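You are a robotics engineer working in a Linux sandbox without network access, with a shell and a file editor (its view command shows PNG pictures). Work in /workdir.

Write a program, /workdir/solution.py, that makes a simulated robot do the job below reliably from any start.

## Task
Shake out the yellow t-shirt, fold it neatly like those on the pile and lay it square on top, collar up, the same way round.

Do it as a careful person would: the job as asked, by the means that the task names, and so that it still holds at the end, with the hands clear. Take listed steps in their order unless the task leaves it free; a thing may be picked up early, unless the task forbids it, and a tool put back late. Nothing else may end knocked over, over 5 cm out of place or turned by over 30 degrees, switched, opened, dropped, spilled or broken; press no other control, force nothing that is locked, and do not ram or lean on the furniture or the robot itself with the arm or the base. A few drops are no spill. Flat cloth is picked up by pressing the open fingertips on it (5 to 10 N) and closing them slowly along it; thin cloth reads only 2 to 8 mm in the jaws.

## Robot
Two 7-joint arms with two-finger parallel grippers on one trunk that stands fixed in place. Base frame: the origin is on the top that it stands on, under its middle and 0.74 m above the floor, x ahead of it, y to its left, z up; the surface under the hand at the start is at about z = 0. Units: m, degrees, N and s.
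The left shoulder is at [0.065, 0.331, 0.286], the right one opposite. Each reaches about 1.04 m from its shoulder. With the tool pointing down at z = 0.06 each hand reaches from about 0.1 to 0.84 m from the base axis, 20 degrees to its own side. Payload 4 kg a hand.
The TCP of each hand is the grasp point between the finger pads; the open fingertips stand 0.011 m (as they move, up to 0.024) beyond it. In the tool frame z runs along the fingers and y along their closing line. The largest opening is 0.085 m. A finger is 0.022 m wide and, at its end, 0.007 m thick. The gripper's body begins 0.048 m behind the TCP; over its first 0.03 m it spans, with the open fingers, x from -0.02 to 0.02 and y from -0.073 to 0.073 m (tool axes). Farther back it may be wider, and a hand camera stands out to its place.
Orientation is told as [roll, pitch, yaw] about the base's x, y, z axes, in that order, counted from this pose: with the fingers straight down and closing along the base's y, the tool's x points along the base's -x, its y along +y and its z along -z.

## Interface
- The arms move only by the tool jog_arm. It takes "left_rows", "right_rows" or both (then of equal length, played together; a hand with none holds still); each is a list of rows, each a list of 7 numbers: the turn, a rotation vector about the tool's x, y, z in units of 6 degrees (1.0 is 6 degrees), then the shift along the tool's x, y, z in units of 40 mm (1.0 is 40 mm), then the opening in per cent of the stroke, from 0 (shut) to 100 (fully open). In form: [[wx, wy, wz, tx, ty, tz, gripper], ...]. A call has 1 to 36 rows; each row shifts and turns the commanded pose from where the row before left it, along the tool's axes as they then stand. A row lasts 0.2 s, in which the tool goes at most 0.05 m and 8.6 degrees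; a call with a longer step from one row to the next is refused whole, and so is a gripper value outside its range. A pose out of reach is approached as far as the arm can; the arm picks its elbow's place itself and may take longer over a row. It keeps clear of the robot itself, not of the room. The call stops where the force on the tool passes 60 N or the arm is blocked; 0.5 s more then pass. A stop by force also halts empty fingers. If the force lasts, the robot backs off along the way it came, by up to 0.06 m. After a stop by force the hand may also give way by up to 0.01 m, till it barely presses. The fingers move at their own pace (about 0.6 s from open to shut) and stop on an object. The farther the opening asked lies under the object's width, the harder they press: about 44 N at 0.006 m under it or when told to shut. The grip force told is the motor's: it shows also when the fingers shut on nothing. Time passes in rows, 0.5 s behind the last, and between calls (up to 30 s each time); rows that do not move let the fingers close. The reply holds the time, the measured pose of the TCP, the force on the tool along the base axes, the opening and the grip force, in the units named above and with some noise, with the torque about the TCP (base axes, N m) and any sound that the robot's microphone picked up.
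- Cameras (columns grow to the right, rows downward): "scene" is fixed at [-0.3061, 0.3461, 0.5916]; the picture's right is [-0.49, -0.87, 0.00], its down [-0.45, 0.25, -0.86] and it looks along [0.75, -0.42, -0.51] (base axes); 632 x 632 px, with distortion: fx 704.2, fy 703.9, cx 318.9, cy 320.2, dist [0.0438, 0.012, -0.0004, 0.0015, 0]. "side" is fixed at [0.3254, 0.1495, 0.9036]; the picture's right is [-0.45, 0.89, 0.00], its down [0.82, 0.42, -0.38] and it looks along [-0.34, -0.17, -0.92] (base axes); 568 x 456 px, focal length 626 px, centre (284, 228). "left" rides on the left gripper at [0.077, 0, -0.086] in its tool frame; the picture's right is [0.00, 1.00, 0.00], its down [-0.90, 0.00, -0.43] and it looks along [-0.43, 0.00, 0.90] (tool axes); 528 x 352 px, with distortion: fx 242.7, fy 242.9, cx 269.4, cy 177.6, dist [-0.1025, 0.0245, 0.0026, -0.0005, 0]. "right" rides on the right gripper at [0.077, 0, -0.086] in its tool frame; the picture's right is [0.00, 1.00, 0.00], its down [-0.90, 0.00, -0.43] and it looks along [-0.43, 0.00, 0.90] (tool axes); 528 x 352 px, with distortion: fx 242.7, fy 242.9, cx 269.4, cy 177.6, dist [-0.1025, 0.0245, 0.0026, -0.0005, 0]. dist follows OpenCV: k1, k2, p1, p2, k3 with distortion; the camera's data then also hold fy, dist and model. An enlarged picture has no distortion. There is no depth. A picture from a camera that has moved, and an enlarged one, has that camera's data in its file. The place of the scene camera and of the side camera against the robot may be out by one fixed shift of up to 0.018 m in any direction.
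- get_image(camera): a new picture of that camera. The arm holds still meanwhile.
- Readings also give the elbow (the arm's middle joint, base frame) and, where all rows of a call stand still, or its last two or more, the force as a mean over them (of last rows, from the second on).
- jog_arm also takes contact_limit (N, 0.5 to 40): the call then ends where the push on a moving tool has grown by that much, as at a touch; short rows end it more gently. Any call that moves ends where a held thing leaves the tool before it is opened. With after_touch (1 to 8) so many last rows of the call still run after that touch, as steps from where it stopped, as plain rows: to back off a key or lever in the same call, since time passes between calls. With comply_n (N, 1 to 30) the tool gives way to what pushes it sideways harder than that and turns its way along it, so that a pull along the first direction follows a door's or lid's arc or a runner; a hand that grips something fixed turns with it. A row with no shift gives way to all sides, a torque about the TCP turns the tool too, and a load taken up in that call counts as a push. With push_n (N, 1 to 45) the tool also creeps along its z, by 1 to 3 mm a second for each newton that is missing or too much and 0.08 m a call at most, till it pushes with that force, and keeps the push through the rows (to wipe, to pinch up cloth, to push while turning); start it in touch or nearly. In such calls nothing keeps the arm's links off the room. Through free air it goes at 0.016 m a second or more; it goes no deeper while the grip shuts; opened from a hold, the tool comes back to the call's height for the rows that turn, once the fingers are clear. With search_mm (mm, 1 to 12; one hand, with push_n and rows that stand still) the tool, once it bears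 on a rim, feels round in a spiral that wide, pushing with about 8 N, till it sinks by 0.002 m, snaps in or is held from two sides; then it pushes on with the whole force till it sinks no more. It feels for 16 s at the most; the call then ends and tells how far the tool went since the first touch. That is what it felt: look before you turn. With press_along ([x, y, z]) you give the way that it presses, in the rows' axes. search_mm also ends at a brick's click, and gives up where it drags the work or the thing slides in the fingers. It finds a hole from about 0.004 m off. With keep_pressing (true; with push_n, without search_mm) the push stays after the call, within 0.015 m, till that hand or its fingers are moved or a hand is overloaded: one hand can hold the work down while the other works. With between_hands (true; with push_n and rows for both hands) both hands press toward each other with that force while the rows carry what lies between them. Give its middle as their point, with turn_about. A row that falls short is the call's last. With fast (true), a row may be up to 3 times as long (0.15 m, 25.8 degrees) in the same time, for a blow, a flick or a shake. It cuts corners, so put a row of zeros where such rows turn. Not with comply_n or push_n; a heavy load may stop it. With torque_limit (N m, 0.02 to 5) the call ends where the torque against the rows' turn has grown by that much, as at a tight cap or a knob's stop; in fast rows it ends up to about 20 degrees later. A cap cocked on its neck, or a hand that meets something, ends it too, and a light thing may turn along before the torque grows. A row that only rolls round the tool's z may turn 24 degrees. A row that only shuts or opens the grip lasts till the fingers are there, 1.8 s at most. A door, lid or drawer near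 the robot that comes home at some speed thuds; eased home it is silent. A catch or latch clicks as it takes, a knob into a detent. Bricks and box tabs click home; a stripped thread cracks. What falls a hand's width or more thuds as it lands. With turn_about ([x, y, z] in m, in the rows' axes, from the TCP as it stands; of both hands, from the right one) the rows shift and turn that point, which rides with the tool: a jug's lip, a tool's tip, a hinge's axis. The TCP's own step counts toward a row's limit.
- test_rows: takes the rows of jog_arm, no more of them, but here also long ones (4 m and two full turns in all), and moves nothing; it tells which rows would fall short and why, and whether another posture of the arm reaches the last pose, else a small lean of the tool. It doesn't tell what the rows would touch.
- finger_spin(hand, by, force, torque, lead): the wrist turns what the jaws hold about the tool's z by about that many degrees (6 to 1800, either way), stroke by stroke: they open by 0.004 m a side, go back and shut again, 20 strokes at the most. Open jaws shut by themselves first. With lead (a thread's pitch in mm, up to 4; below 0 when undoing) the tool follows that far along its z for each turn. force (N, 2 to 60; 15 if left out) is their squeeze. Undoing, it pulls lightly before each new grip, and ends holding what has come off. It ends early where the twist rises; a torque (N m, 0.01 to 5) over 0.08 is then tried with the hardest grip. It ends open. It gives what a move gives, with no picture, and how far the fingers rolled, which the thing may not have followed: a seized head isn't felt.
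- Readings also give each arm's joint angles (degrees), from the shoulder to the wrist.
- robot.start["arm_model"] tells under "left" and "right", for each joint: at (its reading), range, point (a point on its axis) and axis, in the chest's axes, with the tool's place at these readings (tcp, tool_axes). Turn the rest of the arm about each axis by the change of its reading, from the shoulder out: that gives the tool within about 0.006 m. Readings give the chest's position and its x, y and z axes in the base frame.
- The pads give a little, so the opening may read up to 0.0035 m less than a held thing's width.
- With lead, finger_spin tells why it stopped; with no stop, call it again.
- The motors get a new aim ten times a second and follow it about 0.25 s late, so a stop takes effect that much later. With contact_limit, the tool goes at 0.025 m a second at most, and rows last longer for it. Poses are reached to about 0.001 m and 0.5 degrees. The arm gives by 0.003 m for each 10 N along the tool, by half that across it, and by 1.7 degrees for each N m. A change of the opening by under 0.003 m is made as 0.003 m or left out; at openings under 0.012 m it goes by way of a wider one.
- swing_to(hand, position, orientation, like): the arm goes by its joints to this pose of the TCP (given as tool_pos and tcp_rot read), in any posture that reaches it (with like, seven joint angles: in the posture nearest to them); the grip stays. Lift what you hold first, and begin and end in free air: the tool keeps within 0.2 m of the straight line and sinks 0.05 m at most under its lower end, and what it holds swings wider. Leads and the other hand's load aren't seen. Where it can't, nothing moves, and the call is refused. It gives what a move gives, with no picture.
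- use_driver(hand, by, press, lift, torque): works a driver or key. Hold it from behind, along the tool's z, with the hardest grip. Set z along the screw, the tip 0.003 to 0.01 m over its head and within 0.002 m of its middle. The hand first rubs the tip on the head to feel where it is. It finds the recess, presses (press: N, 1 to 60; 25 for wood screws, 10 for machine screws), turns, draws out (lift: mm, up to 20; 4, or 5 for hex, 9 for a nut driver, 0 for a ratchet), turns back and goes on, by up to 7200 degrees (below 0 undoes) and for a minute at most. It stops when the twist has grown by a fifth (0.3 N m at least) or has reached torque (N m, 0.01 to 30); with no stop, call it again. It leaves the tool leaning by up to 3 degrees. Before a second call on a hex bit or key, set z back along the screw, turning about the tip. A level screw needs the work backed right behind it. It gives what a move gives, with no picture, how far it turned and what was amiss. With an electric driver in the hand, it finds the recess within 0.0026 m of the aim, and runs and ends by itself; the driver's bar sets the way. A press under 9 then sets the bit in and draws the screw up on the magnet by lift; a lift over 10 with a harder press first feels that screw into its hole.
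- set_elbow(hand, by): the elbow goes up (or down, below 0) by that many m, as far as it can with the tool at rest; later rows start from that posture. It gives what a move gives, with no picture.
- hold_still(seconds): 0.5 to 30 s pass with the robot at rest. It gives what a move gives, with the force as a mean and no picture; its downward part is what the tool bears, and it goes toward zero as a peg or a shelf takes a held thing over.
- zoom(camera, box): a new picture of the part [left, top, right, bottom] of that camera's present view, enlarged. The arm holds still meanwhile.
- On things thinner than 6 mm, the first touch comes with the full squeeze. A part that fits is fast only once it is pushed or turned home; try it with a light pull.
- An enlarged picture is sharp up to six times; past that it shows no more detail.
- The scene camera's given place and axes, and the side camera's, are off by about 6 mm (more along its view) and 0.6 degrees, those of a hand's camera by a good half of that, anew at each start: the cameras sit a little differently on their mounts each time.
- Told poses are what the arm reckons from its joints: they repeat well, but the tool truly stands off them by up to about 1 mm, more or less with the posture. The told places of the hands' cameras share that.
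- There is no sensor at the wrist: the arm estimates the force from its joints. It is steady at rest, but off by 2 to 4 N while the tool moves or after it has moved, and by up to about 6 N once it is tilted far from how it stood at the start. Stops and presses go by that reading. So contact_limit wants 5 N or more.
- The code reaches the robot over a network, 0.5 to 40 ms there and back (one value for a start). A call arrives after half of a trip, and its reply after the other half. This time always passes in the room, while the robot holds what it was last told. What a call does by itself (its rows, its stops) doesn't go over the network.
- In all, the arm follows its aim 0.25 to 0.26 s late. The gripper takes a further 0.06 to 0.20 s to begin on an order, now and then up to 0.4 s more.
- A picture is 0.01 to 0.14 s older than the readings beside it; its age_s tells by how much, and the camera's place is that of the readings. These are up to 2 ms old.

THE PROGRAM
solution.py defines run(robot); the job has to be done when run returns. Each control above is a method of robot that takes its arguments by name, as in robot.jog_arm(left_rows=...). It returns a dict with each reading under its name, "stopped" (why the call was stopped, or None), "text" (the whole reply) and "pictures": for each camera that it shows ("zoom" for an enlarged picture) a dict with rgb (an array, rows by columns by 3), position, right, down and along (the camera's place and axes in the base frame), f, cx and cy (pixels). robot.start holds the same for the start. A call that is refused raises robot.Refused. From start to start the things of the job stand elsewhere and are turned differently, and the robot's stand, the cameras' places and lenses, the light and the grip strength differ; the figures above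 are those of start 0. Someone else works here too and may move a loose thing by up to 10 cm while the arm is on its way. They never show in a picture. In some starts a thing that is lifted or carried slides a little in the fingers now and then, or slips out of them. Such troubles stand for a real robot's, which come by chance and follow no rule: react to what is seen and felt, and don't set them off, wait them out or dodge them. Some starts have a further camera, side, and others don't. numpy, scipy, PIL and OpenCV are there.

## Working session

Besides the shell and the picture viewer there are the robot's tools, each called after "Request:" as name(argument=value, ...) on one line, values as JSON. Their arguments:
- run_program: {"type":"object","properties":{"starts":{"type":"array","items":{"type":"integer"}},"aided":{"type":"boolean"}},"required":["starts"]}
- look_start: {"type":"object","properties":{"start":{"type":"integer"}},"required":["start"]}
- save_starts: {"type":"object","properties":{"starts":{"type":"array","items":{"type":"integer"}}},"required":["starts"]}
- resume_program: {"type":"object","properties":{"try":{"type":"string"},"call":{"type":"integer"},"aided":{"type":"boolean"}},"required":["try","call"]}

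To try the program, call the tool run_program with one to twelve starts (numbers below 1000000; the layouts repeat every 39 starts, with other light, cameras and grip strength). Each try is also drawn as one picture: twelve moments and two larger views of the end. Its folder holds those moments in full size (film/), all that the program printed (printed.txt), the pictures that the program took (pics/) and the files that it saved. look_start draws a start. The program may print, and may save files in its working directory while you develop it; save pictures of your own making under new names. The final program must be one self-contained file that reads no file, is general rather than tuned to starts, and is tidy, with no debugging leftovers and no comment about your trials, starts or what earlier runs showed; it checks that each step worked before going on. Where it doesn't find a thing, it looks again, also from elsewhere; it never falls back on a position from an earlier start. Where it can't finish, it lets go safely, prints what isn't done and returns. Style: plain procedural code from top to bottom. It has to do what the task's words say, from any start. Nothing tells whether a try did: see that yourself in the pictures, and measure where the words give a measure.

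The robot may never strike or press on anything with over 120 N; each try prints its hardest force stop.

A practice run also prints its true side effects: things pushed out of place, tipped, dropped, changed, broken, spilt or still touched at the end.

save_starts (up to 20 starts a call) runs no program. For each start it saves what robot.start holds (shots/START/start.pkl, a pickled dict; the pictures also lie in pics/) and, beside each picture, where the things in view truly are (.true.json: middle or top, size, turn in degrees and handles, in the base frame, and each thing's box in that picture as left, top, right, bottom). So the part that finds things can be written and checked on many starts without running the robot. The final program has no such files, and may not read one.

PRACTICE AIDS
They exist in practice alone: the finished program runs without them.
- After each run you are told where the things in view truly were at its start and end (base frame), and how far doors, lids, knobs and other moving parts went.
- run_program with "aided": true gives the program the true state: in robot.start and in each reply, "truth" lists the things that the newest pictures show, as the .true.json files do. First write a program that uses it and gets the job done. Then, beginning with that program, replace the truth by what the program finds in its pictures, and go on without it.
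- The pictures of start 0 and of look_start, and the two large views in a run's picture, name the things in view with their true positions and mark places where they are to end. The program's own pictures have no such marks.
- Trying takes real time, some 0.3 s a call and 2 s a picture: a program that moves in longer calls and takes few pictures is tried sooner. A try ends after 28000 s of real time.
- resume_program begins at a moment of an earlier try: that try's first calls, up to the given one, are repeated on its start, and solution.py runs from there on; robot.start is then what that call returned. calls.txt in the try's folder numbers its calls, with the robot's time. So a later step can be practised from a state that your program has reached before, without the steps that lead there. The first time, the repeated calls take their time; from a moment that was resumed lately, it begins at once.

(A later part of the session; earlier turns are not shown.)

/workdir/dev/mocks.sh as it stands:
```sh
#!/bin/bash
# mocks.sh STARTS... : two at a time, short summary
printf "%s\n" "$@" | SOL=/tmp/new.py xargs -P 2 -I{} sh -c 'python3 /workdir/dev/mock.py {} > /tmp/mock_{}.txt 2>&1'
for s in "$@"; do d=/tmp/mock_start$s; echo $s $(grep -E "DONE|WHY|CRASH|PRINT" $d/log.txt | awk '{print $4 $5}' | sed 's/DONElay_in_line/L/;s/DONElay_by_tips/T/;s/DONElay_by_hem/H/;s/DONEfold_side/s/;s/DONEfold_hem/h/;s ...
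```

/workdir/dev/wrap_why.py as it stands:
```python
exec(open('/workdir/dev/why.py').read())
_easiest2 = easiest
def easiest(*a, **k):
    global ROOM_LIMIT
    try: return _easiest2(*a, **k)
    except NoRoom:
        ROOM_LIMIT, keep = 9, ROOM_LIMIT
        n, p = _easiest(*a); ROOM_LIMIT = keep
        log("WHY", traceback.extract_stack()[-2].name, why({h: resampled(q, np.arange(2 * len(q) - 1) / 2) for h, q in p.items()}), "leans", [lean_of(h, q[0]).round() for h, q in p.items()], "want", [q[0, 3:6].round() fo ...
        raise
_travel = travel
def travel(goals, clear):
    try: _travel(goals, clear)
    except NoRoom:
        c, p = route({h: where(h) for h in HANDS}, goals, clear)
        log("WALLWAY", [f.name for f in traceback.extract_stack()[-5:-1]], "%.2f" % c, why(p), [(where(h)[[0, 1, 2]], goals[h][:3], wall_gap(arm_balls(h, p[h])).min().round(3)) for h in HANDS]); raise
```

```bash
cd /workdir; cat src/10_head.py src/20_arms.py
```

```text
"""Shake out the yellow t-shirt, fold it like those on the pile and lay it on top.

The shirt is hung up by its far ends and laid down again until its hem shows and its back is up. Held
by the hem it is shaken and laid flat. Then both sides and the lower half are folded onto its back,
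and the parcel is turned over as it is carried onto the pile. Every step starts from a new look.

A pose is seven numbers: the place of the fingertips (x, y, z), the tilt wanted toward x and y, the
yaw (degrees) and the opening (per cent). A path is an array of poses. A cost tells how far a pose or
a place falls short of the room that it needs; nothing is begun that costs more than ROOM_LIMIT.
"""
from itertools import chain, permutations, product

import cv2
import numpy as np
from scipy.ndimage import map_coordinates
from scipy.spatial.transform import Rotation

HANDS = ("left", "right")
SIDE = {"left": 1, "right": -1}
OTHER = {"left": "right", "right": "left"}
FOOT = {"left": np.array([0.06, 0.33]), "right": np.array([0.06, -0.33])}
SHOULDER_Z, UPPER_ARM, FOREARM, HAND_LENGTH = 0.286, 0.421, 0.314, 0.334
STROKE = 0.085
TIME_LIMIT = 2000  # seconds after which nothing new is begun
ROOM_LIMIT = 0.075
TOOL_DOWN = np.diag([-1.0, 1.0, -1.0])
POST = (([-0.015, 0, 0.0], [-0.015, 0, 0.08], 0.052), ([0.025, 0, 0.1], [-0.11, 0, 0.1], 0.035),  # the trunk's parts: ends and radius
        ([-0.005, 0, 0.1], [-0.128, 0, 0.64], 0.034), ([-0.128, 0, 0.64], [-0.1, 0, 0.85], 0.04))

state = {}  # the robot, its last reply and what is known of the room


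class Trouble(Exception):
    """A step did not work as it should."""


class NoRoom(Trouble):
    """A step was not begun, as the arms have no room for it."""


# ---------------------------------------------------------------- geometry

def unit(degrees):
    angle = np.radians(degrees)
    return np.stack([np.cos(angle), np.sin(angle)], -1)


def bearing(vector):
    return np.degrees(np.arctan2(vector[..., 1], vector[..., 0]))


def wrapped(degrees):
    return (degrees + 180) % 360 - 180


def length(vector):
    return np.sqrt(np.einsum("...i,...i", vector, vector))


def direction(vector):
    return vector / np.maximum(length(vector), 1e-9)[..., None]


def leftward(vector):
    return np.stack([-vector[..., 1], vector[..., 0]], -1)


def over(value):
    return np.maximum(value, 0.0)


def joined(plane, height):
    return np.concatenate([plane, np.broadcast_to(height, plane.shape[:-1])[..., None]], -1)


def gap_to_line(point, start, end):
    """Distance from a point to the stretch between start and end."""
    line = np.subtract(end, start)
    share = np.clip(np.sum((point - start) * line, -1) / np.maximum(np.sum(line * line, -1), 1e-9), 0, 1)
    return length(start + share[..., None] * line - point)


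def placed(frame, points):
    """Table places of points given as (ahead, left) in a frame (x, y, bearing), or in many frames."""
    ahead, points = unit(frame[..., 2])[..., None, :], np.asarray(points)
    return frame[..., None, :2] + points[..., :1] * ahead + points[..., 1:] * leftward(ahead)


def local(frame, places):
    ahead = unit(frame[2])
    return (places - frame[:2]) @ np.array([ahead, leftward(ahead)]).T


def lattice(*steps):
    return np.stack(np.meshgrid(*steps, indexing="ij"), -1).reshape(-1, len(steps))


def resampled(path, at):
    """A path's poses at these, also fractional, places in it."""
    return np.stack([np.interp(at, np.arange(len(path)), column) for column in path.T], -1)


# ---------------------------------------------------------------- what the arms can do

def bends(out, up):
    """Shoulder and elbow angles that put the wrist this far out from the shoulder and above it."""
    span = np.clip(np.hypot(out, up), 0.15, UPPER_ARM + FOREARM - 0.001)
    shoulder = np.arctan2(out, up) - np.arccos((UPPER_ARM ** 2 + span ** 2 - FOREARM ** 2) / (2 * UPPER_ARM * span))
    elbow = np.arccos((span ** 2 - UPPER_ARM ** 2 - FOREARM ** 2) / (2 * UPPER_ARM * FOREARM))
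    return np.degrees(shoulder), np.degrees(elbow)


def limits(span, bend):
    """Cost of this span from shoulder to wrist and this bend of the wrist."""
    return over(span - 0.724) + over(0.252 - span) + 0.004 * over(bend - 108)


def posture(reach, height, lean):
    """Shoulder, elbow and wrist angles of an arm in one upright plane, and the cost of its joint limits."""
    out = reach - HAND_LENGTH * np.sin(np.radians(lean))
    up = height + HAND_LENGTH * np.cos(np.radians(lean)) - SHOULDER_Z
    shoulder, elbow = bends(out, up)
    wrist = 180 - lean - shoulder - elbow
    return shoulder, elbow, wrist, limits(np.hypot(out, up), wrist)


def lean_range():
    """The least and the most outward lean of the tool for each centimetre of reach and height."""
    leans = np.arange(-60.0, 90.0)
    cost = posture(np.arange(130)[:, None, None] / 100, np.arange(90)[:, None] / 100, leans)[3]
    return leans[np.argmin(cost + 1e-7 * leans, -1)], leans[np.argmin(cost - 1e-7 * leans, -1)]


LEAN_RANGE = lean_range()
HAND_BALLS = np.array([[0.25, 0, 0, 0.048], [0.19, 0.05, 0, 0.045], [0.11, 0.06, 0, 0.035], [0.18, 0, 0.02, 0.048],
                       [0.18, 0, -0.02, 0.048], [0.1, 0, 0.03, 0.04], [0.1, 0, -0.03, 0.04],
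                       [0.02, 0, 0, 0.025]])  # behind the fingertips, toward the camera, along the jaws; radius
BALL_RADII = np.r_[0.05, 0.05, 0.05, 0.055, 0.045, 0.042, 0.047, HAND_BALLS[:, 3]]
WANDER = np.r_[0.01, 0.015, 0.025, 0.035, 0.027, 0.02, 0.013, np.zeros(8)]  # more room, as the arm picks its elbow's place


def lean_of(hand, path):
    """The tool's lean toward x and y: as near to the tilt wanted as the arm's joints allow."""
    out = path[..., :2] - FOOT[hand]
    cells = np.reshape([length(out), path[..., 2]], (2, -1)) * 100
    least, most = (map_coordinates(table, cells, order=1, mode="nearest").reshape(path.shape[:-1]) for table in LEAN_RANGE)
    wanted = np.sum(path[..., 3:5] * direction(out), -1)
    return path[..., 3:5] + (np.clip(wanted, least, most) - wanted)[..., None] * direction(out)


def twist_of(hand, path):
    """How far the yaw lies from the middle of the last joint's range."""
    return path[..., 5] - bearing(path[..., :2] - FOOT[hand]) - 180 * SIDE[hand]


def along_jaws(path, lean):
    """The part of a lean that would lift one finger off the table, for the poses that touch it."""
    jaws = unit(path[..., 5] + 90)
    return np.sum(lean * jaws, -1, keepdims=True) * jaws * (path[..., 2:3] < 0.01)


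def settled(hand, path):
    """The path with the lean that the arm needs taken into its tilt, as far as that lifts no finger off the table."""
    path = np.array(path)
    for _ in range(4):
        forced = lean_of(hand, path) - path[..., 3:5]
        path[..., 3:5] += forced - along_jaws(path, forced)
    return path


def tool_axes(hand, path):
    tip = Rotation.from_rotvec(joined(-leftward(lean_of(hand, path)), 0.0), degrees=True)
    return (tip * Rotation.from_rotvec(path[:, 5:6] * [0, 0, 1], degrees=True)).as_matrix() @ TOOL_DOWN


def fingertips(opening):
    """How far the fingertips stand beyond the TCP."""
    return np.interp(opening, [0, 20, 40, 60, 80, 100], [0.024, 0.025, 0.024, 0.021, 0.017, 0.011])


def poses(places, height, jaws, opening=0.0, slope=0.0):
    """Poses over these places with the jaws closing along this bearing and the fingers tilted toward it by slope."""
    tilt = np.asarray(slope)[..., None] * unit(jaws)
    return np.stack(np.broadcast_arrays(places[..., 0], places[..., 1], height, tilt[..., 0], tilt[..., 1], jaws - 90.0, opening), -1)


def polar_poses(hand, azimuth, reach, height, twist, opening=0.0):
    places = FOOT[hand] + np.asarray(reach)[..., None] * unit(azimuth)
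    return poses(places, height, azimuth + 180 * SIDE[hand] + twist + 90, opening)


def arm_balls(hand, path):
    """Middles of balls that fill the arm, from the shoulder to the fingertips, cameras included."""
    tip, lean = path[..., :3], np.radians(lean_of(hand, path))
    back = joined(-direction(lean) * np.sin(length(lean))[..., None], np.cos(length(lean)))
    shoulder, wrist = joined(FOOT[hand], SHOULDER_Z), tip + HAND_LENGTH * back
    out = wrist[..., :2] - FOOT[hand]
    angle = np.radians(bends(length(out), wrist[..., 2] - SHOULDER_Z)[0])
    upper = UPPER_ARM * joined(direction(out) * np.sin(angle)[..., None], np.cos(angle))
    fore, halfway = wrist - shoulder - upper, direction(back + [0, 0, 1])
    level = joined(unit(np.stack([path[..., 5] + 180, path[..., 5] + 90])), 0.0)
    camera, jaws = level - 2 * np.sum(level * halfway, -1, keepdims=True) * halfway
    return np.stack([shoulder + upper * share for share in (0, 0.33, 0.67, 1)]
                    + [wrist - fore * share for share in (0.67, 0.33, 0)]
                    + [tip + back * ball[0] + camera * ball[1] + jaws * ball[2] for ball in HAND_BALLS], -2)


def tight(gap):
    """Cost of passing something with this little room."""
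    return 5 * over(0.025 - gap) + 0.1 * over(0.09 - gap)


def wall_gap(balls):
    """How far an arm stays from the walls, and its hand from the table's edges."""
    room = np.concatenate([read_map("wall", balls[..., 2:7, :2]), read_map("edge", balls[..., 7:, :2])], -1)
    return (room - (BALL_RADII + WANDER)[2:]).min(-1)


def strain(hand, path):
    """Cost of each pose of one arm: joint limits, walls, the table and its edges, the pile, the post and the arms' feet."""
    balls, twist = arm_balls(hand, path), np.abs(twist_of(hand, path))
    shoulder, elbow, wrist, tip = (balls[..., n, :] for n in (0, 3, 6, -1))
    bend = np.degrees(np.arccos(np.clip(np.sum(direction(wrist - elbow) * direction(tip - wrist), -1), -1, 1)))
    cost = 8 * limits(length(wrist - shoulder), bend) + 0.004 * over(twist - 150) + 1e-5 * twist
    least, most = state["azimuths"][hand]
    cost += 0.004 * over(np.abs(bearing(wrist - shoulder) - (most + least) / 2) - (most - least) / 2)
    lean = length(lean_of(hand, path))
    cost += (0.0005 * lean + 0.03 * over(lean - 33)) * (path[..., 2] < 0.01)
    cost += tight(wall_gap(balls))
    below = balls[..., 9:14, 2]
    if "pile" in state:
        pile = state["pile"]
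        beside = beyond_box(pile["frame"], pile["size"], balls[..., 9:, :2])
        cost += 5 * over(0.055 - beside[..., -1]) * (path[..., 2] < pile["height"])
        below = np.minimum(below, np.hypot(over(beside[..., :-1]), below - pile["height"]))
    cost += 5 * over(0.008 + BALL_RADII[9:14] - below).max(-1)
    feet = tuple((joined(FOOT[arm], 0.0), joined(FOOT[arm], 0.33), 0.05 if arm == hand else 0.07) for arm in HANDS)
    gaps = [gap_to_line(balls[..., 4:, :], start, end) - radius - BALL_RADII[4:] for start, end, radius in POST + feet]
    return cost + tight(np.min(gaps, (0, -1)))


def nearness(left, right):
    """Cost of the balls of one arm coming near those of the other."""
    radii = np.float32(BALL_RADII + WANDER)
    gaps = np.sqrt(sum((left[..., None, axis] - right[..., None, :, axis]) ** 2 for axis in range(3)))
    return tight((gaps - (radii[:, None] + radii)).min((-1, -2)))


def clash(left, right):
    return nearness(arm_balls("left", left), arm_balls("right", right))


def off_tilt(hand, path, first):
    """Cost of leaning off the tilt that was first wanted, above all where that lifts one finger off the table."""
    off = lean_of(hand, path) - first[..., 3:5]
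    askew = length(along_jaws(path, off)) / (1 + (np.sum(along_jaws(path, off) * first[..., 3:5], -1) > 0.1))
    return 6e-4 * length(off) + 0.0027 * askew + 0.02 * over(askew - 7)


def nudged(path, nudges):
    """The path tilted by each of the nudges, across and along the jaws."""
    tried = np.array([path] * len(nudges))
    for pose, (across, along) in zip(tried, nudges):
        pose[..., 3:5] += across * unit(path[..., 5]) + along * unit(path[..., 5] + 90)
    return tried


def turnings(paths):
    """For many paths of one or both hands, each way of turning the jaws, and what its poses cost if well tilted."""
    choices = {hand: [] for hand in paths}
    for (hand, path), more in product(paths.items(), (0, 1)):
        halves = np.floor(twist_of(hand, path).mean(-1) / 180)[:, None, None] + more
        way = settled(hand, path) - halves * [0, 0, 0, 0, 0, 180, 0]
        tried = nudged(way, [(0, 0), (-12, 0), (12, 0), (0, -7), (0, 7)])
        choices[hand].append((way, np.float32(arm_balls(hand, tried)), strain(hand, tried) + off_tilt(hand, tried, way)))
    for choice in product(*choices.values()):
        ways, balls, costs = zip(*choice)
        cost = costs[0] if len(paths) == 1 else costs[0] + np.min([more + nearness(balls[0], other) for other, more in zip(balls[1], costs[1])], 0)
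        yield dict(zip(paths, ways)), cost.min(0)


def pose_costs(paths):
    cost = sum(strain(hand, path) for hand, path in paths.items())
    return cost + clash(paths["left"], paths["right"]) if len(paths) == 2 else cost


def eased(paths):
    """The paths with the tools tilted, pose by pose, wherever that gives the arms more room there or halfway to the next."""
    first, paths = paths, dict(paths)
    for step, hand in product((4, 14, 4, 9, 4, 6, 3, 3, 3, 2, 2, 2), paths):
        tried = nudged(paths[hand], step * lattice([0, -1, 1], [0, -1, 1]))
        beside = {arm: np.array([np.vstack([path[:1], path[:-1]]), np.vstack([path[1:], path[-1:]])])[:, None] for arm, path in paths.items()}
        poses_tried = {**paths, hand: tried}
        cost = pose_costs(poses_tried) + off_tilt(hand, tried, first[hand])
        cost += pose_costs({arm: (poses_tried[arm] + beside[arm]) / 2 for arm in paths}).sum(0) / 2
        cost += 1e-5 * np.sum(length(tried[..., 3:5] - beside[hand][..., 3:5]) ** 2, 0)
        paths[hand] = tried[cost.argmin(0), np.arange(tried.shape[1])]
    return paths


def share_out(paths):
    """Ways to give one or two paths to the hands."""
    if len(paths) == 1:
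        return [{hand: paths[0]} for hand in HANDS]
    return [dict(zip(HANDS, order)) for order in (paths, paths[::-1])]


def job_cost(paths):
    """For many pairs of paths, what the hardest pose costs at the least."""
    return np.min([cost.max(-1) for way in share_out(paths) for _, cost in turnings(way)], 0)


def burden(cost):
    """One figure for the costs along the last axis, in which the worst counts most."""
    return cost.sum(-1) + 4 * cost.max(-1) + 20 * over(cost.max(-1) - 0.04)


def easiest(ways, extra=0.0, any_tilt=False):
    """The number and the paths of the best among ways, each of which has many paths for its hands."""
    options = list(chain(*map(turnings, ways)))
    extra = np.broadcast_to(extra, len(options[0][1]))
    for weight in (1, 0.2, 0):  # where the favourites have no room, the extra cost counts for less
        totals, checked = np.array([burden(cost) + weight * extra for _, cost in options]), []
        picks = [(row, number) for row in range(len(options)) for number in totals[row].argsort()[:2]]
        for row, number in sorted(picks, key=totals.__getitem__)[:6]:
            first = {hand: path[number] for hand, path in options[row][0].items()}
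            paths = eased(first)
            cost = pose_costs({hand: resampled(path, np.arange(2 * len(path) - 1) / 2) for hand, path in paths.items()})
            has_room = cost.max() < ROOM_LIMIT
            cost[::2] += np.max([off_tilt(hand, paths[hand], first[hand]) for hand in paths], 0)
            if cost.max() < ROOM_LIMIT or has_room and any_tilt:
                checked.append((extra[number] + burden(cost), number, paths))
        if checked:
            return min(checked, key=lambda plan: plan[0])[1:]
    raise NoRoom("the arms have no room for the next step")


# ---------------------------------------------------------------- moving

def command(name, **arguments):
    """Give the robot an order and keep its reply; only a touch that was asked for may stop it."""
    try:
        state["reply"] = getattr(state["robot"], name)(**arguments)
    except state["robot"].Refused as refusal:
        raise Trouble(f"the robot refused: {refusal}")
    if state["reply"]["stopped"] and "contact_limit" not in arguments:
        raise Trouble(f"the arm was stopped: {state['reply']['stopped']}")


def tool_now(hand):
    reply = state["reply"]
    axes = Rotation.from_euler("xyz", reply[hand + "_tcp_rot"], degrees=True).as_matrix() @ TOOL_DOWN
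    return np.array(reply[hand + "_tool_pos"]), axes


def where(hand):
    """The pose that a hand has now."""
    place, axes = tool_now(hand)
    pose = np.r_[place + fingertips(state["opening"][hand]) * axes[:, 2], 0, 0, 0, state["opening"][hand]]
    lean = direction(axes[:2, 2]) * np.degrees(np.arccos(np.clip(-axes[2, 2], -1, 1)))
    upright = Rotation.from_rotvec(joined(leftward(lean), 0.0), degrees=True).as_matrix() @ axes
    pose[3:6] = *lean, bearing(-upright[:2, 0])
    pose[5] -= 360 * np.round((twist_of(hand, pose) + SIDE[hand] * state["reply"][hand + "_joint angles"][6]) / 360)
    return pose


def changed(pose, shift=(0.0, 0.0), height=None, opening=None):
    pose = np.array(pose)
    pose[..., :2] += shift
    pose[..., 2] = pose[..., 2] if height is None else height
    pose[..., 6] = pose[..., 6] if opening is None else opening
    return pose


def in_rows(paths, pace, turn):
    """Poses along the hands' paths that lie one row apart."""
    shares, effort = np.linspace(0, 1, 801), 1e-9
    for hand, path in paths.items():
        fine = resampled(path, shares * (len(path) - 1))
        axes = Rotation.from_matrix(tool_axes(hand, fine))
        turned = np.degrees((axes[:-1].inv() * axes[1:]).magnitude())
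        effort = np.maximum(effort, np.maximum(length(np.diff(fine[:, :3], axis=0)) / pace, turned / turn))
    spent = np.r_[0, effort.cumsum()]
    at = np.interp(np.linspace(0, spent[-1], int(np.ceil(spent[-1])) + 1)[1:], spent, shares)
    return {hand: resampled(path, at * (len(path) - 1)) for hand, path in paths.items()}


def move(*steps, pace=0.045, **options):
    """Take the hands through the steps, each of which holds a pose or a path for each moving hand."""
    paths = {hand: where(hand)[None] for hand in steps[0]}
    for step in steps:
        legs = {hand: np.vstack([paths[hand][-1], step[hand]]) for hand in paths}
        for hand, leg in in_rows(legs, pace, 24 if options.get("fast") else 8).items():
            paths[hand] = np.vstack([paths[hand], leg])
    rows = {}
    for hand, path in paths.items():
        axes = tool_axes(hand, path)
        places = path[:, :3] - fingertips(path[:, 6:]) * axes[:, :, 2]
        before = Rotation.from_matrix(axes[:-1]).inv()
        turns = (before * Rotation.from_matrix(axes[1:])).as_rotvec(degrees=True) / 6
        rows[hand] = np.c_[turns, before.apply(np.diff(places, axis=0)) / 0.04, np.clip(path[1:, 6], 0, 100)]
    count = len(path) - 1
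    for part in np.array_split(np.arange(count), 1 if options else (count + 17) // 18):
        state["opening"].update({hand: rows[hand][part[-1], 6] for hand in rows})
        command("jog_arm", **{hand + "_rows": rows[hand][part].tolist() for hand in rows}, **options)
        for hand, path in {} if options else paths.items():
            keep_on_course(hand, path[part[-1] + 1])


def keep_on_course(hand, goal):
    """Check that a hand has got to its goal; in free air, set right an arm that has twisted or fallen short."""
    angles = np.abs(wrapped(np.array(state["reply"][hand + "_joint angles"])))
    if goal[2] > ground(goal[:2]) + 0.09 and (max(angles[2], angles[4] / 3) > 15 or length(where(hand)[:3] - goal[:3]) > 0.01):
        try:
            swing(hand, goal)
        except Trouble:
            if state["reply"]["stopped"]:
                raise
    if length(where(hand)[:3] - goal[:3]) > 0.03:
        raise Trouble(f"the {hand} hand did not get to its place")


def swing(hand, pose):
    """Go to a pose by the joints, so that the arm ends in its plain, upright posture."""
    axes, out = tool_axes(hand, pose[None])[0], pose[:2] - FOOT[hand]
    shoulder, elbow, wrist, _ = posture(length(out), pose[2], lean_of(hand, pose) @ direction(out))
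    angles = [-SIDE[hand] * bearing(out), shoulder, 0, elbow, 0, wrist, -SIDE[hand] * twist_of(hand, pose)]
    command("swing_to", hand=hand, position=(pose[:3] - fingertips(state["opening"][hand]) * axes[:, 2]).tolist(),
            orientation=Rotation.from_matrix(axes @ TOOL_DOWN).as_euler("xyz", degrees=True).tolist(),
            like=[float(angle) for angle in angles])


PULLS = np.array([0, 0.08, 0.2, 0.5, 0.55])  # how far an arm may draw in on its way,
TUCKS = ((0.25, 0), (0.24, 0), (0.22, 0), (0.17, 0), (0.16, 0.45))  # down to which reach, and rising to which height


def arcs(hand, start, goal, clear):
    """Ways round the arm's foot from pose to pose, more or less drawn in and above the height clear."""
    ends, share = np.array([start, goal]), np.linspace(0, 1, 21)
    out, middle, ways = ends[:, :2] - FOOT[hand], np.minimum(4 * np.minimum(share, 1 - share), 1), []
    for pull, (least, rise) in zip(PULLS, TUCKS):
        turned = np.clip(2 * share - 0.5, 0, 1) if rise else share
        azimuth, reach, twist = (np.interp(turned, [0, 1], part) for part in (bearing(out), length(out), twist_of(hand, ends)))
        way, drawn = resampled(ends, turned), reach - middle * np.clip(reach - least, 0, pull)
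        way[:, [0, 1, 5]] = polar_poses(hand, azimuth, drawn, 0.0, twist)[:, [0, 1, 5]]
        way[:, 2] = np.maximum(way[:, 2] + middle * over(rise - way[:, 2]), clear)
        way[:, 3:5] -= (0 if rise else 200) * over(np.minimum(reach, 0.25) - drawn)[:, None] * unit(azimuth)
        ways.append(way)
    return ways


def route(starts, goals, clear):
    """The cost and the paths of the best way for both hands, going together or one after the other."""
    steps = np.arange(41)
    timings = ((steps / 2, steps / 2, 0.0), (steps, steps - 20, 0.003), (steps - 20, steps, 0.003))
    lefts, rights, costs = [], [], []
    for (left, left_cost), (right, right_cost), (left_at, right_at, delay) in product(
            *(zip(arcs(hand, starts[hand], goals[hand], clear), 0.02 * PULLS) for hand in HANDS), timings):
        lefts.append(resampled(left, left_at))
        rights.append(resampled(right, right_at))
        costs.append(left_cost + right_cost + delay)
    lefts, rights = np.array(lefts), np.array(rights)
    along = strain("left", lefts) + strain("right", rights) + clash(lefts, rights)
    costs = costs + along.max(-1) - along[:, [0, -1]].max(-1)
    best = costs.argmin()
    return costs[best], {"left": np.vstack([lefts[best], goals["left"]]), "right": np.vstack([rights[best], goals["right"]])}


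def rests(hand, twist, opening):
    """Poses all round an arm's foot at which it may wait."""
    azimuth, reach, height = lattice(np.arange(-165, 166, 15), [0.2, 0.3, 0.42], [0.25, 0.33, 0.42]).T
    return polar_poses(hand, azimuth, reach, height, np.clip(twist, -140, 140), opening)


def drawn_in(hand, pose, clear):
    """A pose near the arm's foot, with the twist and the opening of the one given."""
    waits = rests(hand, twist_of(hand, pose), pose[6])
    return waits[np.argmin(strain(hand, waits) + 0.3 * length(waits[:, :2] - FOOT[hand] - [0.1, 0]) + over(clear - waits[:, 2]))]


def travel(goals, clear):
    """Take both hands to their goals through free air, if need be by way of a place where both are drawn in."""
    starts = {hand: where(hand) for hand in HANDS}
    cost, paths = route(starts, goals, clear)
    plans = [(cost, [paths])]
    for ends in (starts, goals) if cost > 0.04 else ():
        drawn = {hand: drawn_in(hand, changed(ends[hand], opening=goals[hand][6]), clear) for hand in HANDS}
        costs, legs = zip(route(starts, drawn, clear), route(drawn, goals, clear))
        plans.append((sum(costs) + over(pose_costs(drawn) - max(pose_costs(starts), pose_costs(goals))), legs))
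    for paths in min(plans, key=lambda plan: plan[0])[1]:
        gaps = [wall_gap(arm_balls(hand, path)) for hand, path in paths.items()]
        if any(gap.min() < min(gap[0], 0) - 0.035 for gap in gaps):
            raise NoRoom("the way there leads too close to a wall")
        move({hand: path[0] for hand, path in paths.items()}, paths)


def handiest(hand, goals, cost):
    """The cost and the pose of the best of some goals for a hand, with the way there counted in."""
    best = np.argsort(cost)[:40]
    ways = np.array([arcs(hand, where(hand), goal, 0.13) for goal in goals[best]])
    cost = cost[best] + 3 * over(strain(hand, ways).max(-1).min(-1) - 0.03)
    return cost.min(), goals[best[cost.argmin()]]


def out_of_the_way(hand, path):
    """Where a hand best waits while the other one follows a path."""
    now = where(hand)
    waits = np.vstack([rests(hand, twist_of(hand, now), now[6]), changed(now, height=max(now[2], 0.25))])
    pair = {hand: waits[:, None], OTHER[hand]: path[None]}
    near = over(0.3 - length(waits[:, None, :2] - path[:, :2]).min(-1))
    cost = strain(hand, waits) + clash(pair["left"], pair["right"]).max(-1) + 0.2 * near
    return handiest(hand, waits, cost + 0.02 * length(waits[:, :3] - now[:3]))[1]


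def go_to(paths, clear=0.13):
    """Take the hands to where their paths begin; a hand without one makes room."""
    firsts = eased({hand: path[:1] for hand, path in paths.items()})
    travel({hand: firsts[hand][0] if hand in paths else out_of_the_way(hand, paths[OTHER[hand]]) for hand in HANDS}, clear)
```

```bash
cd /workdir; cat src/*.py dev/wrap.py dev/wrap_why.py > /tmp/new.py; (time dev/mocks.sh 27 3 9 23 0 17) > /tmp/mocks_out.txt 2>&1 &
cd /workdir; cat src/30_see.py src/40_room.py
```

```text
# ---------------------------------------------------------------- pictures and top views

def project(picture, points):
    """Column, row and depth of base frame points in a picture."""
    offset = points - np.asarray(picture["position"])
    depth = offset @ np.asarray(picture["along"])
    x = offset @ np.asarray(picture["right"]) / np.maximum(depth, 1e-3)
    y = offset @ np.asarray(picture["down"]) / np.maximum(depth, 1e-3)
    k1, k2, p1, p2, k3 = picture.get("dist", np.zeros(5))
    r2 = np.minimum(x * x + y * y, 3.0)
    gain = 1 + r2 * (k1 + r2 * (k2 + r2 * k3))
    column = picture["cx"] + picture["f"] * (x * gain + 2 * p1 * x * y + p2 * (r2 + 2 * x * x))
    row = picture["cy"] + picture.get("fy", picture["f"]) * (y * gain + p1 * (r2 + 2 * y * y) + 2 * p2 * x * y)
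    return np.where(depth > 0.02, column, -1e4), np.where(depth > 0.02, row, -1e4), depth


def arm_points(hand):
    """Foot, shoulder, elbow, wrist, flange and TCP of an arm as it stands."""
    model = state["model"][hand]
    turn, shift, points = np.eye(3), np.array(state["reply"]["chest position"]), []
    for point, axis, at, angle in zip(model["point"], model["axis"], model["at"], state["reply"][hand + "_joint angles"]):
        points.append(turn @ point + shift)
        joint = Rotation.from_rotvec(direction(np.array(axis)) * (angle - at), degrees=True).as_matrix()
        shift, turn = shift + turn @ (point - joint @ point), turn @ joint
    return np.array([points[0] * [1, 1, 0], points[1], points[3], points[5], points[6], turn @ model["tcp"] + shift])


def with_open_view(picture, hand):
    """A hand camera's picture with, for each pixel, how far it lies from what the robot itself hides."""
    clear = np.ones(picture["rgb"].shape[:2], np.uint8)
    fingers = np.array([[2, 2], [2, 0.2], [0.62, 0.2], [0.5, 0.11], [0.27, 0.11], [0.3, 0.52]])
    fingers = np.vstack([fingers, fingers[::-1] * [-1, 1]])
    cv2.fillPoly(clear, [np.int32(fingers * picture["f"] + [picture["cx"], picture["cy"]])], 0)
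    links = list(POST)
    for arm in HANDS:
        points = arm_points(arm)
        links += list(zip(points, points[1:], (0.055, 0.06) if arm == hand else (0.055, 0.06, 0.055, 0.085, 0.095)))
    for start, end, radius in links:
        for column, row, depth in zip(*project(picture, np.linspace(start, end, 24))):
            slant = np.hypot(column - picture["cx"], row - picture["cy"]) / picture["f"]
            if depth > 0.06 and slant < 1.6:
                cv2.circle(clear, (int(column), int(row)), int(picture["f"] * radius / depth * np.hypot(1, slant)), 0, -1)
    return dict(picture, open=cv2.distanceTransform(np.pad(clear, 1), cv2.DIST_L2, 3)[1:-1, 1:-1])


def snap(hand):
    return with_open_view(state["robot"].get_image(camera=hand)["pictures"][hand], hand)


def grid(frame, half, cell):
    """Table places of a square top view whose columns run ahead and whose rows run to the left in a frame."""
    steps = (np.arange(round(2 * half / cell)) + 0.5) * cell - half
    return placed(np.asarray(frame, float), lattice(steps, steps)[:, ::-1]).reshape(len(steps), len(steps), 2)


def sight(picture, places, height):
    """Column and row of the places in a picture, and how well it shows them: 1 from straight above, 0 not at all."""
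    points = joined(places, height)
    column, row, _ = (part.astype(np.float32) for part in project(picture, points))
    steep = (picture["position"][2] - height) / length(points - picture["position"])
    return column, row, np.minimum(cv2.remap(picture["open"], column, row, cv2.INTER_NEAREST) / 8, 1) * steep ** 2


def top_view(pictures, places, height):
    """Colours of the places at this height, each from the picture that shows it best, and how well that is."""
    colours, best = np.zeros(places.shape[:2] + (3,), np.uint8), np.zeros(places.shape[:2])
    for picture in pictures:
        column, row, worth = sight(picture, places, height)
        colours[worth > best] = cv2.remap(picture["rgb"], column, row, cv2.INTER_LINEAR)[worth > best]
        best = np.maximum(best, worth)
    return colours, best


def viewpoint(places, had, height):
    """The hand and the pose that add most to how well the places have been seen."""
    plans = []
    for hand in HANDS:
        views = lattice(np.arange(-165, 166, 7.5), np.arange(0.2, 0.7, 0.06), [height], np.arange(-140, 141, 35))
        views = polar_poses(hand, *views.T, 100.0)
        axes = tool_axes(hand, views)
        rays = joined(places, 0.0) - (views[:, :3] + axes @ [0.077, 0, -0.097])[:, None]
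        right, down, along = np.einsum("npi,nij,kj->knp", rays, axes, [[0, 1, 0], [-0.9, 0, -0.43], [-0.43, 0, 0.9]])
        shown = (np.abs(right) < 0.95 * along) & (down > -0.66 * along) & (down < 0.06 * along)
        gain = over(shown * direction(rays)[..., 2] ** 2 - had).mean(-1)
        away = length(views[:, :3] - where(hand)[:3]) + np.abs(views[:, 5] - where(hand)[5]) / 300
        plans.append((*handiest(hand, views, 5 * strain(hand, views) - gain * (1 - 0.1 * away)), hand))
    _, view, hand = min(plans, key=lambda plan: plan[0])
    return hand, view


def cover(places, pictures=(), enough=0.6, height=0.46):
    """Add pictures from above until they show all these places well, or no better ones can be had."""
    pictures, places = list(pictures), places[::len(places) // 150 + 1]
    had = top_view(pictures, places[None], 0.0)[1][0]
    for _ in range(4):
        missing = np.sum(had < enough)
        if missing <= 0.01 * len(places):
            break
        hand, view = viewpoint(places, np.where(had < enough, had, 0.3 + 0.7 * had), height)
        go_to({hand: view[None]})
        pictures.append(snap(hand))
        before, had = had, top_view(pictures, places[None], 0.0)[1][0]
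        if np.sum((had - before)[before < enough]) < 0.03 * missing:
            break
    return pictures


def tints(colours):
    """Shares of red, green and blue in each cell's light."""
    smooth = cv2.GaussianBlur(colours.astype(np.float32), (3, 3), 0) + 1.0
    return np.moveaxis(smooth / smooth.sum(-1, keepdims=True), -1, 0)


def is_yellow(colours, bluest=0.17):
    red, green, blue = tints(colours)
    return (blue < bluest) & (green > 0.55 * red) & (green < 1.15 * red) & (colours.max(-1) > 20)


def is_red(colours):
    red, green, blue = tints(colours)
    return (red > 0.43) & (green < 0.68 * red) & (blue > 0.55 * green) & (colours.max(-1) > 15)


def morph(mask, operation, size):
    return cv2.morphologyEx(mask.astype(np.uint8), operation, cv2.getStructuringElement(cv2.MORPH_ELLIPSE, (size, size))) > 0


def outline_of(mask):
    """Columns and rows round the largest patch of a mask, anticlockwise as seen from above."""
    outlines = cv2.findContours(mask.astype(np.uint8), cv2.RETR_EXTERNAL, cv2.CHAIN_APPROX_NONE)[0]
    return max(outlines, key=cv2.contourArea)[::-1, 0] if outlines else np.zeros((1, 2), np.int32)


def filled(outline, shape):
    return cv2.fillPoly(np.zeros(shape, np.uint8), [np.int32(outline)], 1) > 0


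def depth_inside(mask, cell):
    """Distance to a mask's outline: above zero inside it, below zero outside."""
    mask = mask.astype(np.uint8)
    return (cv2.distanceTransform(mask, cv2.DIST_L2, 5) - cv2.distanceTransform(1 - mask, cv2.DIST_L2, 5)) * cell


def box_round(places, near):
    """Frame and size of the least rectangle round places, with its bearing as near as can be to the one given."""
    turn = near + (cv2.minAreaRect(np.float32(places))[2] - near + 45) % 90 - 45
    inside = local(np.array([0, 0, turn]), places)
    return np.r_[placed(np.array([0, 0, turn]), [(inside.min(0) + inside.max(0)) / 2])[0], turn], np.ptp(inside, axis=0)


# ---------------------------------------------------------------- the table and the pile

ROOM_HALF, ROOM_CELL, CELL = 1.3, 0.01, 0.002
ROOM = grid([0, 0, 0], ROOM_HALF, ROOM_CELL)
RIM = 0.005  # the outline of a folded shirt lies this far under its top


def read_map(name, places):
    cells = (places - ROOM[0, 0]) / ROOM_CELL
    return map_coordinates(state[name], [cells[..., 1], cells[..., 0]], order=1, mode="nearest")


def beyond_box(frame, size, places):
    """How far places lie outside a rectangle; below zero inside it."""
    return (np.abs(local(frame, places)) - size / 2).max(-1)


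def survey():
    """Pictures all round, from just ahead of the trunk."""
    pictures = [snap(hand) for hand in HANDS]
    for hand in HANDS:
        way = np.sign(twist_of(hand, where(hand)) + 0.01)
        for twist in (120 * way, 0, -120 * way):
            swing(hand, polar_poses(hand, -40 * SIDE[hand], 0.277, 0.43, twist, 100.0))
            pictures.append(snap(hand))
    return pictures


def swing_range(hand):
    """The bearings between which an arm can swing without meeting a wall or the post."""
    azimuths, (reach, height, twist) = np.arange(-168, 169, 4), lattice([0.17, 0.21, 0.25, 0.32], [0.13, 0.25, 0.4], [-90, 0, 90]).T
    cost = strain(hand, polar_poses(hand, azimuths[:, None], reach, height, twist)).min(-1)
    ends = azimuths[(cost > 0.15) | (np.abs(azimuths) == 168)]
    return ends[ends < -40 * SIDE[hand]].max(), ends[ends > -40 * SIDE[hand]].min()


def map_table(pictures):
    """Note how far each place lies from the table's edges, and from those of them that may have a wall."""
    blue_votes, pale_votes, looks = np.zeros((3,) + ROOM.shape[:2])
    for picture in pictures:
        colours, worth = top_view([picture], ROOM, 0.0)
        red, green, blue = tints(colours)
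        seen = (worth > 0) & (colours.max(-1) > 15)
        blue_votes += seen & (blue > red) & (blue > green - 0.02)
        pale_votes += seen & (red > green) & (green > blue) & (red < 0.44)
        looks += seen
    column, row = outline_of(morph(blue_votes > 0.4 * looks, cv2.MORPH_OPEN, 5)).T
    frame, size = box_round(ROOM[row, column], 0.0)
    if size.prod() < 0.4:
        raise Trouble("the table was not found")
    state["edge"], state["wall"] = -beyond_box(frame, size, ROOM), np.ones(looks.shape)
    for axis, sign in product((0, 1), (1, -1)):
        beyond = sign * local(frame, ROOM)[..., axis] - size[axis] / 2
        strip = (beyond > 0.05) & (beyond < 0.3) & (np.abs(local(frame, ROOM)[..., 1 - axis]) < size[1 - axis] / 2)
        if looks[strip].sum() < 20 or pale_votes[strip].sum() > 0.35 * looks[strip].sum():
            state["wall"] = np.minimum(state["wall"], -beyond)
    state["azimuths"] = dict.fromkeys(HANDS, (-168, 168))
    state["azimuths"] = {hand: swing_range(hand) for hand in HANDS}
    state["unseen"] = (looks == 0) & (state["edge"] > -0.15)
    state["free"] = np.min([state["edge"]] + [length(ROOM - foot) - 0.05 for foot in FOOT.values()]
                           + [gap_to_line(ROOM, np.array([-0.015, 0.0]), np.array([-0.1, 0.0])) - 0.05], 0)


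def pile_top(pictures, places, height):
    colours, worth = top_view(pictures, places, height)
    return is_red(colours) & (worth > 0) & (read_map("edge", places) > 0.02), worth > 0


def spot_pile(pictures):
    """Rough middle of what shows of the pile, or None."""
    top = np.any([pile_top([picture], ROOM, 0.05)[0] for picture in pictures], 0)
    top = filled(outline_of(morph(top, cv2.MORPH_OPEN, 3)), top.shape)
    return ROOM[top].mean(0) if top.sum() * ROOM_CELL ** 2 > 0.002 else None


def height_from_two(pictures, places, find):
    """The height at which a patch looks most alike in the two pictures that show it from the farthest apart."""
    showing = [picture for picture in pictures if find([picture], places, 0.05)[0].mean() > 0.06]
    pairs = list(product(showing, showing))
    pair = max(pairs, key=lambda two: length(np.subtract(two[0]["position"], two[1]["position"])[:2]), default=None)
    if pair is None or length(np.subtract(pair[0]["position"], pair[1]["position"])[:2]) < 0.1:
        return None
    heights, unlike = np.arange(0.01, 0.2, 0.003), []
    for height in heights:
        (one, one_seen), (two, two_seen) = (find([picture], places, height) for picture in pair)
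        both = one_seen & two_seen
        unlike.append(((one ^ two) & both).sum() / (((one | two) & both).sum() + 1))
    return heights[np.argmin(unlike)]


def creases(colours, is_cloth, near, far):
    """How much darker each cell of the cloth, blurred over near cells, is than the cloth over far cells around it."""
    light, cloth = np.log(colours.sum(-1) + 9.0), morph(is_cloth(colours), cv2.MORPH_ERODE, 7) * 1.0
    near, far = (cv2.GaussianBlur(light * cloth, (0, 0), blur) / (cv2.GaussianBlur(cloth, (0, 0), blur) + 1e-6) for blur in (near, far))
    return (far - near) * cloth


def collar_mark(pictures, frame, reach, height, is_cloth):
    """How dark a neckline runs inside the end of a folded shirt that lies this far ahead in the frame."""
    dark = np.clip(creases(top_view(pictures, grid(frame, 0.16, CELL), height)[0], is_cloth, 1.5, 3), -0.04, 0.04)
    middles = lattice(reach + np.arange(-0.03, 0.012, CELL), np.arange(-0.014, 0.015, CELL))
    necklines = (middles[:, None] - 0.05 * unit(np.linspace(-60, 60, 40)) + 0.16) / CELL
    return map_coordinates(dark, [necklines[..., 1], necklines[..., 0]], order=1).mean(-1).max()


def measure_pile(pictures, middle):
    """Frame (ahead is the collar), size and height of the pile's top, or None if the pictures leave doubt."""
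    places = grid([*middle, 0], 0.25, 2 * CELL)
    height = state["pile"]["height"] if "pile" in state else height_from_two(pictures, places, pile_top)
    if height is None:
        return None
    places = grid([*middle, 0], 0.25, CELL)
    top, seen = pile_top(pictures, places, height)
    outline = outline_of(morph(top, cv2.MORPH_OPEN, 7))
    frame, size = box_round(places[outline[:, 1], outline[:, 0]], 0.0)
    if size.min() < 0.15 or size.max() > 0.32 or seen[beyond_box(frame, size, places) < 0.01].mean() < 0.98:
        return None
    ends = [np.r_[frame[:2], wrapped(frame[2] + 90 * size.argmax() + turn)] for turn in (0, 180)]
    marks = [collar_mark(pictures, end, size.max() / 2, height, is_red) for end in ends]
    if "pile" in state:
        marks = [unit(end[2]) @ unit(state["pile"]["frame"][2]) for end in ends]
    if np.ptp(size) < 0.008 or max(marks) < 1.3 * min(marks):
        return None
    return {"frame": ends[np.argmax(marks)], "size": np.sort(size)[::-1], "height": height}


def find_pile(earlier):
    """Look at the pile from close by, searching for it as long as it doesn't show."""
    pictures, middle = [], state["pile"]["frame"][:2] if "pile" in state else spot_pile(earlier)
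    for attempt in range(5):
        if middle is None:
            pictures = cover(ROOM[state["unseen"] | (state["edge"] > 0) & ("pile" in state)], pictures, 0.2)
        else:
            places = ROOM[length(ROOM - middle) < 0.17]
            pictures = cover(places, [], 0.7, 0.42 - 0.04 * attempt) + pictures[-2:]
        if "pile" not in state:
            earlier = earlier + pictures
            map_table(earlier)
        middle = spot_pile(pictures)
        pile = None if middle is None else measure_pile(earlier + pictures, middle)
        if pile:
            state["pile"] = pile
            return
    raise Trouble("the pile and its collar were not made out")


def feel_pile():
    """Touch the top of the pile to learn its height."""
    pile = state["pile"]
    above = poses(pile["frame"][:2], pile["height"] + 0.035, np.arange(0.0, 180.0, 15.0)[:, None])
    (hand, (pose,)), = easiest(share_out([above]))[1].items()
    go_to({hand: changed(pose, height=pose[2] + 0.08)[None]})
    move({hand: pose})
    move({hand: changed(pose, height=0.015)}, contact_limit=6)
    if state["reply"]["stopped"]:
        pile["height"] = where(hand)[2] - RIM
    move({hand: changed(pose, height=pose[2] + 0.08)})


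def cramped(places):
    """How far these places fall short of the room that cloth needs on the table."""
    pile = state["pile"]
    return over(0.015 - np.minimum(read_map("free", places), beyond_box(pile["frame"], pile["size"] + 0.02, places)))


def clutter(places):
    """Cost of laying cloth on these places, summed over the last axis."""
    short = cramped(places)
    return (short + 5 * over(short - 0.015) + 20 * over(short - 0.03)).sum(-1)


def ground(place):
    """Height of what cloth lies on at a place."""
    pile = state.get("pile")
    return pile["height"] + RIM + 0.003 if pile and beyond_box(pile["frame"], pile["size"], place) < 0.02 else 0.0
```

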